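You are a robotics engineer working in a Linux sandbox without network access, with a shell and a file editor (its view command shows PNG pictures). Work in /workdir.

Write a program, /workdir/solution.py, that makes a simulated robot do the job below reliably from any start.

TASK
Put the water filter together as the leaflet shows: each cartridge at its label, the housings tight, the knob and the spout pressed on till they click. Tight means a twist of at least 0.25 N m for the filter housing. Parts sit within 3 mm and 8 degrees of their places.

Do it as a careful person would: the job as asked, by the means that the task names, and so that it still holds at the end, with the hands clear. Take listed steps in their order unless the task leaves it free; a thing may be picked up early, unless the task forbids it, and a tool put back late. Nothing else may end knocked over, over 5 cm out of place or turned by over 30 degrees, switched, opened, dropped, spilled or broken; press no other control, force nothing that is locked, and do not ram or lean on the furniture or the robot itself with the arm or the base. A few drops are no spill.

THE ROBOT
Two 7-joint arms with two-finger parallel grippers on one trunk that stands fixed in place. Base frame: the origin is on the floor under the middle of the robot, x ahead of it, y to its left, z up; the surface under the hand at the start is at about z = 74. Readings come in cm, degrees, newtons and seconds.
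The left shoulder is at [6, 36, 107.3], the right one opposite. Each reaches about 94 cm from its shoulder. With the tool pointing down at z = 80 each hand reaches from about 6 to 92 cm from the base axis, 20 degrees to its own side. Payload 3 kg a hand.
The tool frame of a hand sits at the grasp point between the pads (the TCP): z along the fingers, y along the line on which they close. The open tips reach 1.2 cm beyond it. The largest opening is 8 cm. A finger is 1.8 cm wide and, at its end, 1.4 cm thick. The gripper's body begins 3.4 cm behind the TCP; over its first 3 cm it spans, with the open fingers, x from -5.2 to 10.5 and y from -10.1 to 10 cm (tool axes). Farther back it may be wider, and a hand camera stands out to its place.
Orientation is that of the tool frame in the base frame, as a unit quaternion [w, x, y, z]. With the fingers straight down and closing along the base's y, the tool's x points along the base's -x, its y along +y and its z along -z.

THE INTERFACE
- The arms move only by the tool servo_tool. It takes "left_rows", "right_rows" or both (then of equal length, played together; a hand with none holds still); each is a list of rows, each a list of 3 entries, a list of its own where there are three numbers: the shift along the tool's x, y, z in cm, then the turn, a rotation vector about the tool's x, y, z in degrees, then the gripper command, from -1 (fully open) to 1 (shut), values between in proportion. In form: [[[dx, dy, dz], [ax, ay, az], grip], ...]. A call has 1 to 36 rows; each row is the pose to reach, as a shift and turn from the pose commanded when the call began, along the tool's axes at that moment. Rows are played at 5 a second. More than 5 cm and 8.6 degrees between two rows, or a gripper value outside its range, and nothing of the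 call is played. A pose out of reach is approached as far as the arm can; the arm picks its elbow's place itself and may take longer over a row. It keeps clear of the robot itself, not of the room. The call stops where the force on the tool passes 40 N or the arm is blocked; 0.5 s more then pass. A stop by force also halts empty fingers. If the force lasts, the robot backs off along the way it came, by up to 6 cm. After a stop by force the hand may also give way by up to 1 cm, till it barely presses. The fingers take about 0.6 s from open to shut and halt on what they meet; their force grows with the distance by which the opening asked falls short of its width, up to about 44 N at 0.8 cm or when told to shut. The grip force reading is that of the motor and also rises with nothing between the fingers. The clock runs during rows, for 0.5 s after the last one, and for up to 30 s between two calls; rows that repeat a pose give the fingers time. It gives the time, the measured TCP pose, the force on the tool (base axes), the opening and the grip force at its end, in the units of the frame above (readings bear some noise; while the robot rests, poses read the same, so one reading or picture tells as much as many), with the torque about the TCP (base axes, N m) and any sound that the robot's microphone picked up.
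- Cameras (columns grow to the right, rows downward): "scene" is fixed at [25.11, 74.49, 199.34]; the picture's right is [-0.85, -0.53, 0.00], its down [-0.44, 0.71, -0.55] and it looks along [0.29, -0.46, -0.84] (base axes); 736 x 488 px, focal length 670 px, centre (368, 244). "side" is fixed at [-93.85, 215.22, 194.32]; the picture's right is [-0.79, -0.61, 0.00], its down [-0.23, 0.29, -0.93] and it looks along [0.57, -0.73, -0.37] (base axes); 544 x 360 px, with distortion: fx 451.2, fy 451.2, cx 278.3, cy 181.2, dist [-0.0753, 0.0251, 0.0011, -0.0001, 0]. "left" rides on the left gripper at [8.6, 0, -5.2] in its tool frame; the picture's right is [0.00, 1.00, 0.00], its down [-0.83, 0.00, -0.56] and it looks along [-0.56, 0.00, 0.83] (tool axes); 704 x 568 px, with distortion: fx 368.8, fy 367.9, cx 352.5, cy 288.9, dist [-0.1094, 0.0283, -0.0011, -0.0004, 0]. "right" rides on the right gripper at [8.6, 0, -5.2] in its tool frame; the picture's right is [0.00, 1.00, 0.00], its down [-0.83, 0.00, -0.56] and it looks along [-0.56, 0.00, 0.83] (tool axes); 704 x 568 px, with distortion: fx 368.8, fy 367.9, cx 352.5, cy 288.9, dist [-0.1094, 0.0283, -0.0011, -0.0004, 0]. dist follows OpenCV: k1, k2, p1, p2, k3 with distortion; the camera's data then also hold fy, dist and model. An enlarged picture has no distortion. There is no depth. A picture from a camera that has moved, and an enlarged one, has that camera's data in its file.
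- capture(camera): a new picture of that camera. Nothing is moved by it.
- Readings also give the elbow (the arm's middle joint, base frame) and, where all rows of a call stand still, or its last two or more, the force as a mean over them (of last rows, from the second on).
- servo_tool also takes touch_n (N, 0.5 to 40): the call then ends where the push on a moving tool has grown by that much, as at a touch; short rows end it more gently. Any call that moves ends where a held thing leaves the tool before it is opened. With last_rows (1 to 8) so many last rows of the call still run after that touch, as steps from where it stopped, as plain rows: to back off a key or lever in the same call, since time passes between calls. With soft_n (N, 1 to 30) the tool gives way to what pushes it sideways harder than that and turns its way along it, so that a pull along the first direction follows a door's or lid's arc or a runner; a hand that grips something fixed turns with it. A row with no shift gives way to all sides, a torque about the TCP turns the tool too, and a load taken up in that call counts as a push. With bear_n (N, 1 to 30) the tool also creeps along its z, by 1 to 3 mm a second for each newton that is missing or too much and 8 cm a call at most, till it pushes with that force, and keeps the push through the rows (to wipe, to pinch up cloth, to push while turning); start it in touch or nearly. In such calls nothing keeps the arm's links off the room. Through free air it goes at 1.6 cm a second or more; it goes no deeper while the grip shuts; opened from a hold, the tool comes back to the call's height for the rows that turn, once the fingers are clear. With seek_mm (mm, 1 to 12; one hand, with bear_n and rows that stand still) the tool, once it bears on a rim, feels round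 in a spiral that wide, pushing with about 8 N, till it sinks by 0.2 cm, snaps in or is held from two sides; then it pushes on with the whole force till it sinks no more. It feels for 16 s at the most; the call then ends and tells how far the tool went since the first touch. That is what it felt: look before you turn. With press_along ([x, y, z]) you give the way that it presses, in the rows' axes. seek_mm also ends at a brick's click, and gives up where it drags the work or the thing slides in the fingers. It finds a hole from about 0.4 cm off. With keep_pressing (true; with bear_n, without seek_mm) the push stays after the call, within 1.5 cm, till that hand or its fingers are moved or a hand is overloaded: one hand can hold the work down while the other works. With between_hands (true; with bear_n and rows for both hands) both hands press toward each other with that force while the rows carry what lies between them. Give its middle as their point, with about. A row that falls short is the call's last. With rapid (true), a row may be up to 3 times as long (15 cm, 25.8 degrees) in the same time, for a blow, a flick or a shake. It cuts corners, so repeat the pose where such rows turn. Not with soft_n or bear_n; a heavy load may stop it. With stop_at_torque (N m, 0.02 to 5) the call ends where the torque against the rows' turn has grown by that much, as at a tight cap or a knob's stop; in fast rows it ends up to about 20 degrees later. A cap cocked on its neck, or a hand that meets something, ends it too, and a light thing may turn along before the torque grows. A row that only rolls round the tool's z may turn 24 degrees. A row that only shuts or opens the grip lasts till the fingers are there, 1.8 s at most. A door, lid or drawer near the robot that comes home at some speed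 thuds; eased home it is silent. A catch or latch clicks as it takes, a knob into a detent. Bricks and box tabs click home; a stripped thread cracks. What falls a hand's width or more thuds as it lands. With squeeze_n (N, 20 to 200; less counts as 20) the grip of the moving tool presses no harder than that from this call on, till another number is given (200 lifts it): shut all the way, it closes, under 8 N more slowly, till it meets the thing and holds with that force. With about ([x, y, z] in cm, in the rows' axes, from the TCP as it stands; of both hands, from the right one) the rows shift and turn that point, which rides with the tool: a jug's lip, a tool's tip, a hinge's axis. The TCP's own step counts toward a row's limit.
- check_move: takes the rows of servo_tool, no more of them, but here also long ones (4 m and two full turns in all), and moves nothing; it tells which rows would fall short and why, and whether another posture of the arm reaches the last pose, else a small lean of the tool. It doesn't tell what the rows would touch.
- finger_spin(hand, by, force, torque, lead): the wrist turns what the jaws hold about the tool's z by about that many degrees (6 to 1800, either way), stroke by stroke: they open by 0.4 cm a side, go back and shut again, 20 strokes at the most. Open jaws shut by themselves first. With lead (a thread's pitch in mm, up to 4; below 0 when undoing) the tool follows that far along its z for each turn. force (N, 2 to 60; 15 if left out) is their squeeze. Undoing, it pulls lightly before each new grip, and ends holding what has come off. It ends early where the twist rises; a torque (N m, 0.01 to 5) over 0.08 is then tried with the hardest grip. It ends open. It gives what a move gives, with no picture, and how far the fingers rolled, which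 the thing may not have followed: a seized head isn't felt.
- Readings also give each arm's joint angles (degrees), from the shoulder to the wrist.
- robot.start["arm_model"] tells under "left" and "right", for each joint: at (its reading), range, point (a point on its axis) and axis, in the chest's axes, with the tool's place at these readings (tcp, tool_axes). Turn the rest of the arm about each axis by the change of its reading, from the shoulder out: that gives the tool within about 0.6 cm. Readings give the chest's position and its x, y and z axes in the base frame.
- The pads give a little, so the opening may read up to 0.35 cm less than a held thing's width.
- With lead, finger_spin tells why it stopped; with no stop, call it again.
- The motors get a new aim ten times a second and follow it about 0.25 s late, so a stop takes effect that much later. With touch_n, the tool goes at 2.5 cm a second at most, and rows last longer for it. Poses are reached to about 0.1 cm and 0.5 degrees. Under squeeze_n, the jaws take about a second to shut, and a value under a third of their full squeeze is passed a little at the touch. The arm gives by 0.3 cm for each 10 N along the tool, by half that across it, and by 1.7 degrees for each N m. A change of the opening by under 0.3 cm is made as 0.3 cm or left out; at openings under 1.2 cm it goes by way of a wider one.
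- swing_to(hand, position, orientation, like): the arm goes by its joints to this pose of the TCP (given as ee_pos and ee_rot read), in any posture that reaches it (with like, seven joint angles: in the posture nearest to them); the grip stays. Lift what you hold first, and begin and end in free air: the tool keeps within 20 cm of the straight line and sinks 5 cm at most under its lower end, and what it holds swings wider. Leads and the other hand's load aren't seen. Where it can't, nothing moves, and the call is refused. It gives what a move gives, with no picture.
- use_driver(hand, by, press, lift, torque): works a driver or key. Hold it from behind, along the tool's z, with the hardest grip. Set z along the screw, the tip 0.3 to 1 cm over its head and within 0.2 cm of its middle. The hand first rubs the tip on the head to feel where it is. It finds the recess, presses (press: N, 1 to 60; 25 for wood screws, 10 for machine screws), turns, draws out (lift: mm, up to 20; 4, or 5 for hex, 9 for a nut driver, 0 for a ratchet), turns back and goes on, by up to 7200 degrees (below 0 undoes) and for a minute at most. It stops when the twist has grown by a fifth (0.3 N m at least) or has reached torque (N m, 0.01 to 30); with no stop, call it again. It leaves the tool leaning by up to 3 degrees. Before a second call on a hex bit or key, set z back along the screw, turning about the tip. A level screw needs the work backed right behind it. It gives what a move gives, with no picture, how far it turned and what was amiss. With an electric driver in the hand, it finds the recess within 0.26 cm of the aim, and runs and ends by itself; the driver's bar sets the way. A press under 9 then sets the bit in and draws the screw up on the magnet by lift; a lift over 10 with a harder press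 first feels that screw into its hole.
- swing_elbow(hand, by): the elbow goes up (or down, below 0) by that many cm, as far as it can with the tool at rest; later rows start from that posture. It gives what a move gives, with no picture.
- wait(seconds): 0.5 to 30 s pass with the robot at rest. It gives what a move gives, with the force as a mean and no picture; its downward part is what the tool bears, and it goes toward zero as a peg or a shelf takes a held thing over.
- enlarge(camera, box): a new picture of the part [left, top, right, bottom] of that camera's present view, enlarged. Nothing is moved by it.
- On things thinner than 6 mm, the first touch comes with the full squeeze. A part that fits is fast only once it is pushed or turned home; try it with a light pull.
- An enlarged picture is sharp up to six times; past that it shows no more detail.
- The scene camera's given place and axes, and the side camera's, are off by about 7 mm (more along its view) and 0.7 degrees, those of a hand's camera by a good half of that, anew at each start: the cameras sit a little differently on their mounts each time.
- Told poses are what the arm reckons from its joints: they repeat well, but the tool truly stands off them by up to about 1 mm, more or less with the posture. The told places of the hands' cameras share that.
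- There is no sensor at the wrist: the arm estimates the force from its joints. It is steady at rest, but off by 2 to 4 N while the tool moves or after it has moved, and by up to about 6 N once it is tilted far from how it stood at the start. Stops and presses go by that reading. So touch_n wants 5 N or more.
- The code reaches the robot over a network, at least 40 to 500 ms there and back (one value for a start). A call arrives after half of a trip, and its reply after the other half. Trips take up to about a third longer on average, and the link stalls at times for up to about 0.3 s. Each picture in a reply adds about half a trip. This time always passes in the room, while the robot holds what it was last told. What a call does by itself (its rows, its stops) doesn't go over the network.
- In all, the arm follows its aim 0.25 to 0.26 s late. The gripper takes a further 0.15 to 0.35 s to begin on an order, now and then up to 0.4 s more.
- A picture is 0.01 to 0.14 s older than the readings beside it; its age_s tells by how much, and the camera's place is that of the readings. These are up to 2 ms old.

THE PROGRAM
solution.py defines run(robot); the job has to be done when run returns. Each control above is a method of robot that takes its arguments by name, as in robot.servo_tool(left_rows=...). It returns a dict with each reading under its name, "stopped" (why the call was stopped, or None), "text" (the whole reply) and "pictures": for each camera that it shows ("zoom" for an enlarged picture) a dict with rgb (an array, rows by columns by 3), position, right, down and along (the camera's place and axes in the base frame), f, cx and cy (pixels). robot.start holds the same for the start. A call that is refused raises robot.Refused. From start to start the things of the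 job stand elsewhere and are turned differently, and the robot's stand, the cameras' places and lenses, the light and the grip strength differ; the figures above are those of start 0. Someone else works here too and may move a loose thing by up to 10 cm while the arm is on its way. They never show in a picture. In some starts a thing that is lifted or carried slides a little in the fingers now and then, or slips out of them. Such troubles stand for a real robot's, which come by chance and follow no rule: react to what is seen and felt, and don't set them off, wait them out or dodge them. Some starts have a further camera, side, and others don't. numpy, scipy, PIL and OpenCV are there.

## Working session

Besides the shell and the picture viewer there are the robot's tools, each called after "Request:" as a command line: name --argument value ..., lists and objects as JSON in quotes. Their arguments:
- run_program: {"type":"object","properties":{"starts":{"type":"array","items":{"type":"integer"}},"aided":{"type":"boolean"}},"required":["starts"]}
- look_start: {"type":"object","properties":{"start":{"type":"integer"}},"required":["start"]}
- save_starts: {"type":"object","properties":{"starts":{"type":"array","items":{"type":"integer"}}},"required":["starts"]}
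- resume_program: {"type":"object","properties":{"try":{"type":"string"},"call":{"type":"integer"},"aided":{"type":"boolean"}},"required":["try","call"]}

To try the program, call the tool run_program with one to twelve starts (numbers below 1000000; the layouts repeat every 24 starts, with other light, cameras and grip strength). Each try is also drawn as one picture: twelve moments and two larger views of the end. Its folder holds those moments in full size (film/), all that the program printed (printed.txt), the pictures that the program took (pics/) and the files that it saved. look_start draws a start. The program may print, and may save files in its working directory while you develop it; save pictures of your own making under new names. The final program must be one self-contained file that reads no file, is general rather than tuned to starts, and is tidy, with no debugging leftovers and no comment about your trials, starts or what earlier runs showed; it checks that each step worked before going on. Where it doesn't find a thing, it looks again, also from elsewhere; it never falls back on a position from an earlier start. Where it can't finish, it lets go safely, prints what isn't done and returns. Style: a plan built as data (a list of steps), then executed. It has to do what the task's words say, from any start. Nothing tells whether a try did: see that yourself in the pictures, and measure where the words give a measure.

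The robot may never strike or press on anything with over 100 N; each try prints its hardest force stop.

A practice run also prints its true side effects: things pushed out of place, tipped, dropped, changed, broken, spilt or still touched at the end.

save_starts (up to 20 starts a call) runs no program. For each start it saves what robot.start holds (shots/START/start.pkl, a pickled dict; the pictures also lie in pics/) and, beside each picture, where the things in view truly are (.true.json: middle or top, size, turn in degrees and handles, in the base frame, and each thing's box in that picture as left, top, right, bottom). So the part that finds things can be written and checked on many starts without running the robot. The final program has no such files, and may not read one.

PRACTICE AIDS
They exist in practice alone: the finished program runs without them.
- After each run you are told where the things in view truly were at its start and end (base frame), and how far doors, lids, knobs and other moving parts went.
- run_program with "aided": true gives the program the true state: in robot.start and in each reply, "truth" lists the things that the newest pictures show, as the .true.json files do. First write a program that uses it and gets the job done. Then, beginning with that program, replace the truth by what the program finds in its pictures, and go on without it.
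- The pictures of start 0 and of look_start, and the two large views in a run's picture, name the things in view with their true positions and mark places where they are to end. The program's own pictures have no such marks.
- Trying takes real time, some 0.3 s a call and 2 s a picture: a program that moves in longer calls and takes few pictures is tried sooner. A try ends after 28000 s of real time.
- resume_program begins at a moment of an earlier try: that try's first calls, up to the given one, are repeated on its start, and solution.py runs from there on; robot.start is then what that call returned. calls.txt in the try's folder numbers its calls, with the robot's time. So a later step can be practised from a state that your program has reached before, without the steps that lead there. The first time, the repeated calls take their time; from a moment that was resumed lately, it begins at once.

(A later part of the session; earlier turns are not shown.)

View /workdir/v/a.png

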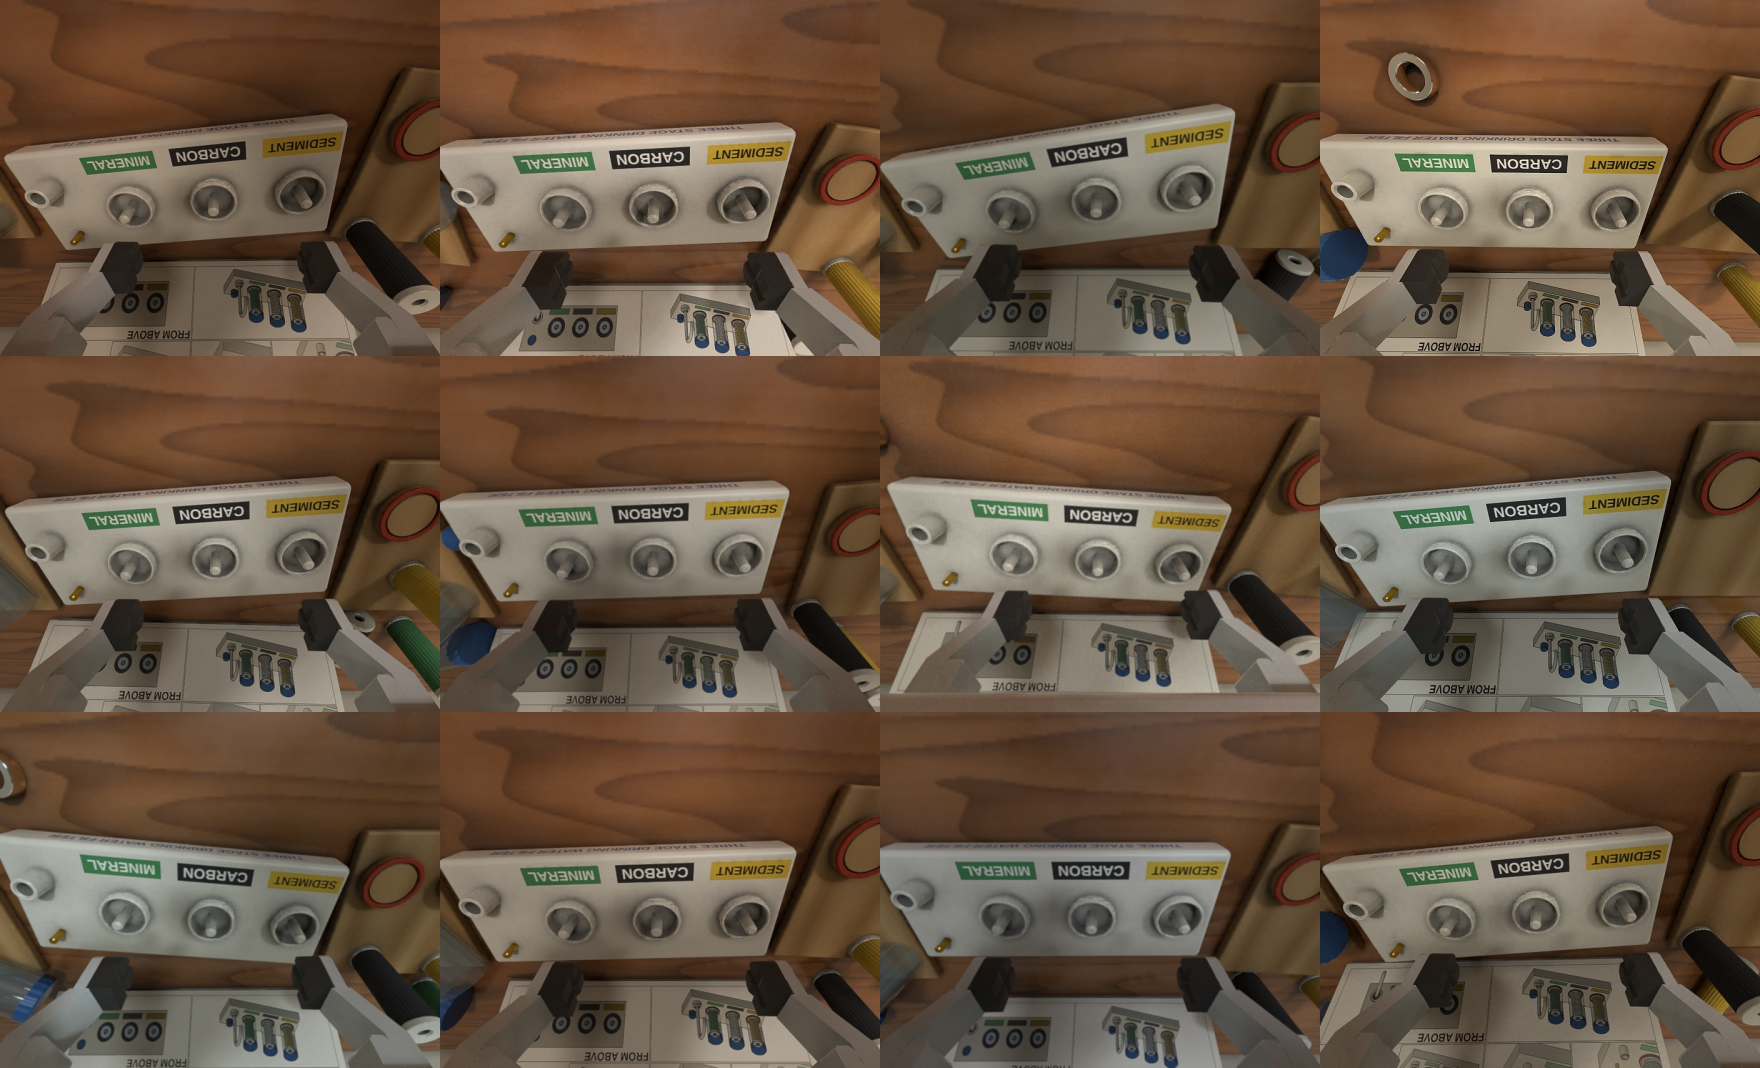

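```bash
cd /workdir; sed -n 70,120p runs/012_start6/log.txt | cut -c1-330; echo; cut -c1-200 runs/012_start7/log.txt | head -60
```

```text
 real 2.1 t=304.2 [ 56.32 -17.8   75.51] F [-0.2, 1.9, -1.1] M [-0.28, 0.19, 0.03] w 3.5 gf 20.4 stop None []
 real 2.3 t=306.2 [ 56.26 -17.86  97.94] F [-0.2, 2.5, 1.4] M [-0.41, 0.41, -0.13] w 3.5 gf 20.8 stop None []
 real 4.1 t=309.0 [ 64.45 -12.3   99.42] F [-1.1, -0.5, -1.5] M [-0.11, -0.06, -0.15] w 3.5 gf 20.5 stop None []
 real 3.5 t=311.8 [ 64.48 -12.32  82.46] F [0.5, 0.9, -0.9] M [-0.18, 0.14, -0.09] w 3.5 gf 21.0 stop None []
# spout collar [64.5, -12.4, 81.7] 54.0 0 [80.9, 82.4] base [([68.1, 0.0, 77.1], -95.0)]
touch real 3.3 t=315.4 [ 64.46 -12.34  81.22] F [-1.3, 1.2, 1.0] M [-0.39, 0.03, -0.04] w 3.5 gf 20.6 stop stopped in row 11 (right hand): the force on the tool changed by as much as was asked; the commanded pose now lies on the row's line, as far along as the tool got []
# spout collar [64.5, -12.4, 80.4] 54.0 0 [79.7, 81.1] base [([68.1, 0.0, 77.1], -95.0)]
 real 1.3 t=316.8 [ 64.47 -12.34  81.22] F [-1.2, 1.2, 1.2] M [-0.4, 0.05, -0.03] w 4.59 gf 0.1 stop None []
 real 1.0 t=318.6 [ 64.43 -12.35  99.54] F [-1.1, 1.8, 0.1] M [-0.38, 0.02, -0.23] w 4.59 gf 0.1 stop None []
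# spout collar [65.8, -12.9, 79.3] 88.0 90 [77.1, 81.5] base [([68.1, 0.0, 77.1], -95.0)]
 real 1.7 t=322.1 [ 62.14 -41.65 103.85] F [1.2, 2.3, 0.1] M [-0.25, 0.35, -0.05] w 4.0 gf 0.1 stop None []
# swivel spout [62.6, -41.6, 83.2] -88.0 1 [75.1, 91.4] base [([68.1, 0.0, 77.1], -95.0)]
 real 1.0 t=324.1 [ 66.08 -41.49  94.29] F [-0.3, 0.4, -0.3] M [-0.09, 0.13, -0.08] w 4.0 gf 0.1 stop None []
 real 1.2 t=326.9 [ 66.1  -41.45  88.33] F [-0.9, 2.1, -0.5] M [-0.37, 0.15, -0.01] w 4.0 gf 0.1 stop None []
 real 0.9 t=328.3 [ 66.11 -41.45  88.34] F [-0.7, 2.1, -0.4] M [-0.36, 0.15, -0.01] w 1.12 gf 34.5 stop None []
# swivel spout [62.6, -41.6, 83.2] -88.0 1 [75.1, 91.4] base [([68.1, 0.0, 77.1], -95.0)]
 real 2.6 t=331.6 [ 66.02 -41.49  93.32] F [0.5, 2.2, -3.3] M [-0.26, 0.19, -0.01] w 1.12 gf 33.7 stop None []
# swivel spout [62.5, -41.6, 88.2] -88.0 1 [80.0, 96.4] base [([68.1, 0.0, 77.1], -95.0)]
 real 1.3 t=333.0 [ 66.   -41.54 103.29] F [0.8, 1.5, -1.5] M [-0.16, 0.32, -0.01] w 1.12 gf 34.5 stop None []
 real 2.2 t=335.4 [ 64.2  -12.32 103.49] F [0.8, 1.3, -1.8] M [-0.25, 0.21, -0.02] w 1.12 gf 34.0 stop None []
 real 2.3 t=338.2 [ 64.15 -12.29  94.53] F [1.0, 1.7, -0.3] M [-0.34, 0.19, -0.02] w 1.12 gf 33.8 stop None []
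# swivel spout [60.6, -12.1, 89.4] -93.0 1 [81.3, 97.6] base [([68.1, 0.0, 77.1], -95.0)]
touch real 5.7 t=345.0 [ 64.17 -12.3   90.78] F [0.4, 0.5, 2.2] M [-0.18, 0.25, 0.08] w 1.12 gf 34.1 stop stopped in row 27 (right hand): the force on the tool changed by as much as was asked; the commanded pose now lies on the row's line, as far along as the tool got []
# swivel spout [60.6, -12.0, 85.7] -93.0 0 [77.6, 93.8] base [([68.1, 0.0, 77.1], -95.0)]
seek real 22.0 t=362.4 [ 64.23 -12.21  90.62] F [0.1, -0.2, 6.4] M [-0.09, 0.24, 0.08] w 1.15 gf 33.6 stop None ['the right tool went since the first touch: [0.04, 0.07, -0.17]']
# swivel spout [60.6, -12.0, 85.7] -92.0 0 [77.6, 93.9] base [([68.1, 0.0, 77.1], -95.0)]
 real 1.7 t=364.7 [ 64.21 -12.21  90.63] F [0.5, -0.2, -0.6] M [-0.1, 0.27, 0.1] w 4.03 gf 0.0 stop None []
 real 1.3 t=366.2 [ 64.1  -12.18 102.16] F [0.8, 0.8, -1.1] M [-0.07, 0.24, 0.01] w 4.03 gf 0.0 stop None []
# swivel spout [60.1, -12.0, 85.5] -92.0 3 [77.2, 93.9] base [([68.1, 0.0, 77.1], -95.0)]

 real 3.1 t=1.8 [ 45.01 -45.05 105.02] F [-0.5, 1.9, 0.7] M [-0.27, -0.1, -0.09] w 7.99 gf 0.2 stop None []
 real 3.3 t=3.8 [61.72 29.46 86.41] F [1.9, 0.0, 2.3] M [-0.11, 0.19, 0.12] w 6.6 gf 0.1 stop None []
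 real 1.7 t=4.9 [61.74 29.51 79.37] F [0.5, 0.4, -0.4] M [-0.14, -0.16, 0.09] w 6.6 gf 0.1 stop None []
 real 3.1 t=6.8 [61.74 29.51 76.57] F [0.4, 0.6, 2.0] M [0.07, 0.11, 0.17] w 6.6 gf 0.0 stop None []
 real 3.4 t=8.4 [61.7  29.5  76.58] F [1.9, -0.6, 0.7] M [0.23, 0.19, 0.12] w 5.68 gf 41.1 stop stopped in row 1 (left hand): the held thing left the tool; the commanded pose is now the measured one [
 real 4.2 t=9.9 [61.71 29.45 77.59] F [0.2, -0.1, 0.6] M [-0.23, -0.14, 0.08] w 5.71 gf 3.3 stop None []
 real 2.3 t=15.8 [61.71 29.45 77.59] F [0.3, 0.1, 1.1] M [-0.26, -0.16, 0.08] w 5.74 gf 5.1 stop None []
 real 2.7 t=17.2 [61.7  29.45 77.59] F [-0.2, 0.2, -0.1] M [-0.26, -0.15, 0.07] w 6.53 gf 0.1 stop None []
# 5.69 | w5.68 f41.1 z-0.3 t0 | w5.71 f3.3 z-1.3 t0 | w5.74 f4.5 z-1.3 t0 | w5.74 f5.4 z-1.3 t0
 real 2.0 t=18.6 [61.72 29.48 76.61] F [1.1, -0.4, 0.7] M [-0.12, 0.07, 0.14] w 6.53 gf 0.0 stop None []
 real 3.0 t=19.7 [61.69 29.5  76.63] F [1.5, 0.2, 1.3] M [-0.07, 0.06, 0.14] w 5.74 gf 3.7 stop None []
 real 2.3 t=20.7 [61.67 29.51 77.37] F [1.4, 0.2, 0.1] M [-0.02, 0.26, 0.05] w 5.68 gf 1.1 stop stopped in row 3 (left hand): the held thing left the tool; the commanded pose is now the measured one [
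 real 2.0 t=26.6 [61.69 29.52 77.59] F [3.6, -0.3, 0.4] M [0.12, 0.28, 0.14] w 5.68 gf 2.0 stop stopped in row 1 (left hand): the held thing left the tool; the commanded pose is now the measured one [
 real 2.0 t=28.0 [61.69 29.52 77.58] F [3.6, -0.1, 0.6] M [0.1, 0.28, 0.14] w 6.6 gf 0.1 stop None []
# 5.67 | w5.74 f3.7 z-0.3 t0 | w5.68 f1.1 z-0.6 t0 | w5.78 f5.0 z-1.0 t0 | w5.78 f5.0 z-1.0 t0
 real 1.5 t=29.4 [61.71 29.52 76.56] F [1.3, 0.0, 0.9] M [-0.06, 0.1, 0.23] w 6.6 gf 0.1 stop None []
 real 1.0 t=30.4 [61.71 29.52 76.56] F [1.5, 0.1, 0.8] M [-0.07, 0.11, 0.22] w 5.87 gf 0.1 stop None []
 real 1.3 t=31.5 [61.64 29.5  77.55] F [2.0, -0.2, -0.7] M [-0.02, 0.27, 0.02] w 5.87 gf 0.0 stop None []
 real 1.8 t=37.4 [61.66 29.5  77.54] F [2.1, -0.1, -0.9] M [-0.02, 0.28, 0.01] w 5.87 gf 0.2 stop None []
 real 2.1 t=38.8 [61.66 29.5  77.54] F [2.1, -0.2, -0.7] M [-0.02, 0.28, 0.02] w 6.6 gf 0.0 stop None []
# 5.85 | w5.87 f0.1 z-0.3 t0 | w5.87 f0.0 z-1.2 t0 | w5.87 f0.0 z-1.2 t0 | w5.87 f0.1 z-1.2 t0
 real 2.1 t=40.1 [61.7  29.5  76.55] F [0.4, 1.2, 0.5] M [-0.03, 0.15, 0.07] w 6.6 gf 0.0 stop None []
 real 2.2 t=41.3 [61.7  29.5  76.56] F [0.6, 1.4, 0.5] M [-0.05, 0.15, 0.07] w 5.81 gf 0.2 stop None []
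 real 2.3 t=42.5 [61.63 29.51 77.49] F [0.9, -0.9, 0.8] M [0.12, 0.0, 0.03] w 5.81 gf 0.0 stop None []
 real 2.9 t=49.0 [61.73 29.49 76.6 ] F [0.4, -0.6, -0.2] M [0.09, 0.05, 0.19] w 5.81 gf 0.0 stop None []
 real 2.2 t=50.3 [61.72 29.49 76.62] F [0.4, -0.7, -0.3] M [0.09, 0.05, 0.19] w 6.6 gf 0.1 stop None []
# 5.84 | w5.81 f0.2 z-0.3 t0 | w5.81 f0.0 z-0.3 t0 | w5.81 f0.2 z-0.3 t0 | w5.81 f0.3 z-0.3 t0
 real 1.3 t=51.3 [61.72 29.5  76.5 ] F [2.4, -1.8, 0.7] M [0.23, 0.13, 0.15] w 6.6 gf 0.1 stop None []
 real 1.4 t=52.3 [61.72 29.5  76.51] F [2.3, -1.8, 0.6] M [0.23, 0.13, 0.16] w 5.68 gf 40.0 stop None []
 real 1.9 t=53.1 [61.71 29.47 76.8 ] F [2.3, -0.5, 0.3] M [-0.08, 0.3, 0.06] w 5.74 gf 0.0 stop stopped in row 1 (left hand): the held thing left the tool; the commanded pose is now the measured one [
 real 2.0 t=59.3 [61.68 29.47 77.56] F [1.1, -0.3, 0.6] M [0.03, 0.19, 0.07] w 5.71 gf 1.5 stop stopped in row 3 (left hand): the held thing left the tool; the commanded pose is now the measured one [
 real 1.5 t=60.6 [61.68 29.47 77.56] F [1.2, -0.2, 0.6] M [0.02, 0.19, 0.07] w 6.57 gf 0.1 stop None []
# 5.70 | w5.68 f40.0 z-0.2 t0 | w5.74 f0.0 z-0.5 t0 | w5.78 f4.7 z-0.5 t0 | w5.78 f4.4 z-0.5 t0
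 real 1.0 t=62.0 [61.67 29.49 76.59] F [0.8, 1.0, 1.3] M [-0.26, 0.06, 0.27] w 6.57 gf 0.0 stop None []
 real 1.3 t=63.3 [61.67 29.49 76.59] F [0.6, 0.9, 1.1] M [-0.26, 0.05, 0.26] w 5.68 gf 39.9 stop stopped in row 1 (left hand): the held thing left the tool; the commanded pose is now the measured one 
 real 3.4 t=64.8 [61.67 29.54 77.58] F [0.5, -0.4, -0.8] M [-0.18, 0.02, 0.12] w 5.78 gf 0.1 stop None []
 real 1.5 t=70.7 [61.67 29.54 77.58] F [0.4, -0.3, -0.7] M [-0.18, 0.01, 0.12] w 5.68 gf 38.5 stop None []
 real 0.9 t=71.8 [61.67 29.53 77.58] F [0.4, -0.3, -0.7] M [-0.18, 0.02, 0.12] w 6.67 gf 0.1 stop None []
# 5.72 | w5.68 f39.9 z-0.3 t0 | w5.78 f0.1 z-1.3 t0 | w5.68 f38.1 z-1.3 t0 | w5.68 f38.5 z-1.3 t0
 real 0.8 t=73.2 [61.74 29.5  76.58] F [1.0, -1.2, 1.4] M [0.05, 0.22, 0.19] w 6.67 gf 0.1 stop None []
 real 4.0 t=78.8 [61.74 29.5  76.58] F [1.1, -1.0, 1.3] M [0.03, 0.21, 0.2] w 5.78 gf 1.8 stop None []
 real 1.5 t=80.0 [61.67 29.49 77.56] F [-0.1, -0.7, -0.2] M [0.05, -0.12, 0.0] w 5.78 gf 2.0 stop None []
 real 2.3 t=86.6 [61.73 29.48 76.67] F [0.8, -0.2, 1.8] M [0.01, -0.07, 0.01] w 5.78 gf 1.4 stop None []
 real 1.5 t=88.0 [61.73 29.48 76.67] F [1.1, -0.3, 1.8] M [0.02, -0.05, 0.02] w 6.6 gf 0.1 stop None []
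# 5.75 | w5.78 f1.8 z-0.3 t0 | w5.78 f2.0 z-0.4 t0 | w5.78 f0.7 z-0.3 t0 | w5.78 f1.0 z-0.3 t0
 real 0.8 t=88.9 [61.73 29.5  76.56] F [0.0, 0.9, 0.4] M [-0.05, -0.1, 0.11] w 6.6 gf 0.0 stop None []
 real 1.3 t=90.1 [61.73 29.5  76.56] F [0.1, 1.0, 0.4] M [-0.06, -0.09, 0.1] w 5.81 gf 0.4 stop None []
 real 1.5 t=91.2 [61.68 29.49 77.59] F [0.1, 0.3, -1.4] M [-0.02, -0.04, 0.17] w 5.81 gf 0.4 stop None []
 real 2.3 t=97.7 [61.74 29.5  76.6 ] F [1.3, -1.3, 0.4] M [0.22, 0.11, -0.02] w 5.81 gf 0.1 stop None []
 real 1.3 t=98.9 [61.73 29.48 76.51] F [1.3, -0.9, 0.4] M [0.17, 0.16, -0.01] w 6.6 gf 0.0 stop None []
# 5.82 | w5.81 f0.4 z-0.3 t0 | w5.81 f0.4 z-0.3 t0 | w5.81 f0.6 z-0.3 t0 | w5.81 f0.5 z-0.3 t0
 real 0.8 t=99.9 [61.73 29.48 76.52] F [1.2, -0.8, 0.5] M [0.15, 0.15, -0.01] w 6.6 gf 0.1 stop None []
 real 1.6 t=101.0 [61.73 29.48 76.52] F [1.1, -0.6, 0.5] M [0.13, 0.14, -0.01] w 5.68 gf 40.5 stop None []
 real 1.1 t=101.6 [61.69 29.5  76.69] F [0.1, 0.9, -2.0] M [-0.3, 0.13, 0.02] w 5.38 gf 27.8 stop stopped in row 1 (left hand): the held thing left the tool; the commanded pose is now the measured one
 real 2.4 t=108.0 [61.68 29.52 77.55] F [1.4, 0.4, 0.7] M [-0.12, 0.16, -0.08] w 5.71 gf 1.6 stop stopped in row 3 (left hand): the held thing left the tool; the commanded pose is now the measured one
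 real 1.9 t=109.2 [61.69 29.52 77.55] F [1.3, 0.4, 0.7] M [-0.13, 0.16, -0.08] w 6.63 gf 0.1 stop None []
# 5.70 | w5.68 f40.5 z-0.2 t0 | w5.38 f27.8 z-0.2 t2 | w5.78 f4.0 z-0.4 t0 | w5.78 f4.1 z-0.4 t0
 real 1.3 t=110.5 [61.69 29.5  76.54] F [0.7, -0.4, -0.8] M [-0.03, -0.04, 0.13] w 6.63 gf 0.0 stop None []
 real 1.0 t=111.5 [61.7  29.49 76.55] F [0.8, -0.5, -0.7] M [-0.03, -0.04, 0.12] w 5.84 gf 0.0 stop None []
 real 0.9 t=112.5 [61.67 29.49 77.51] F [0.2, 0.7, 0.9] M [-0.13, -0.02, 0.19] w 5.84 gf 0.1 stop None []
```

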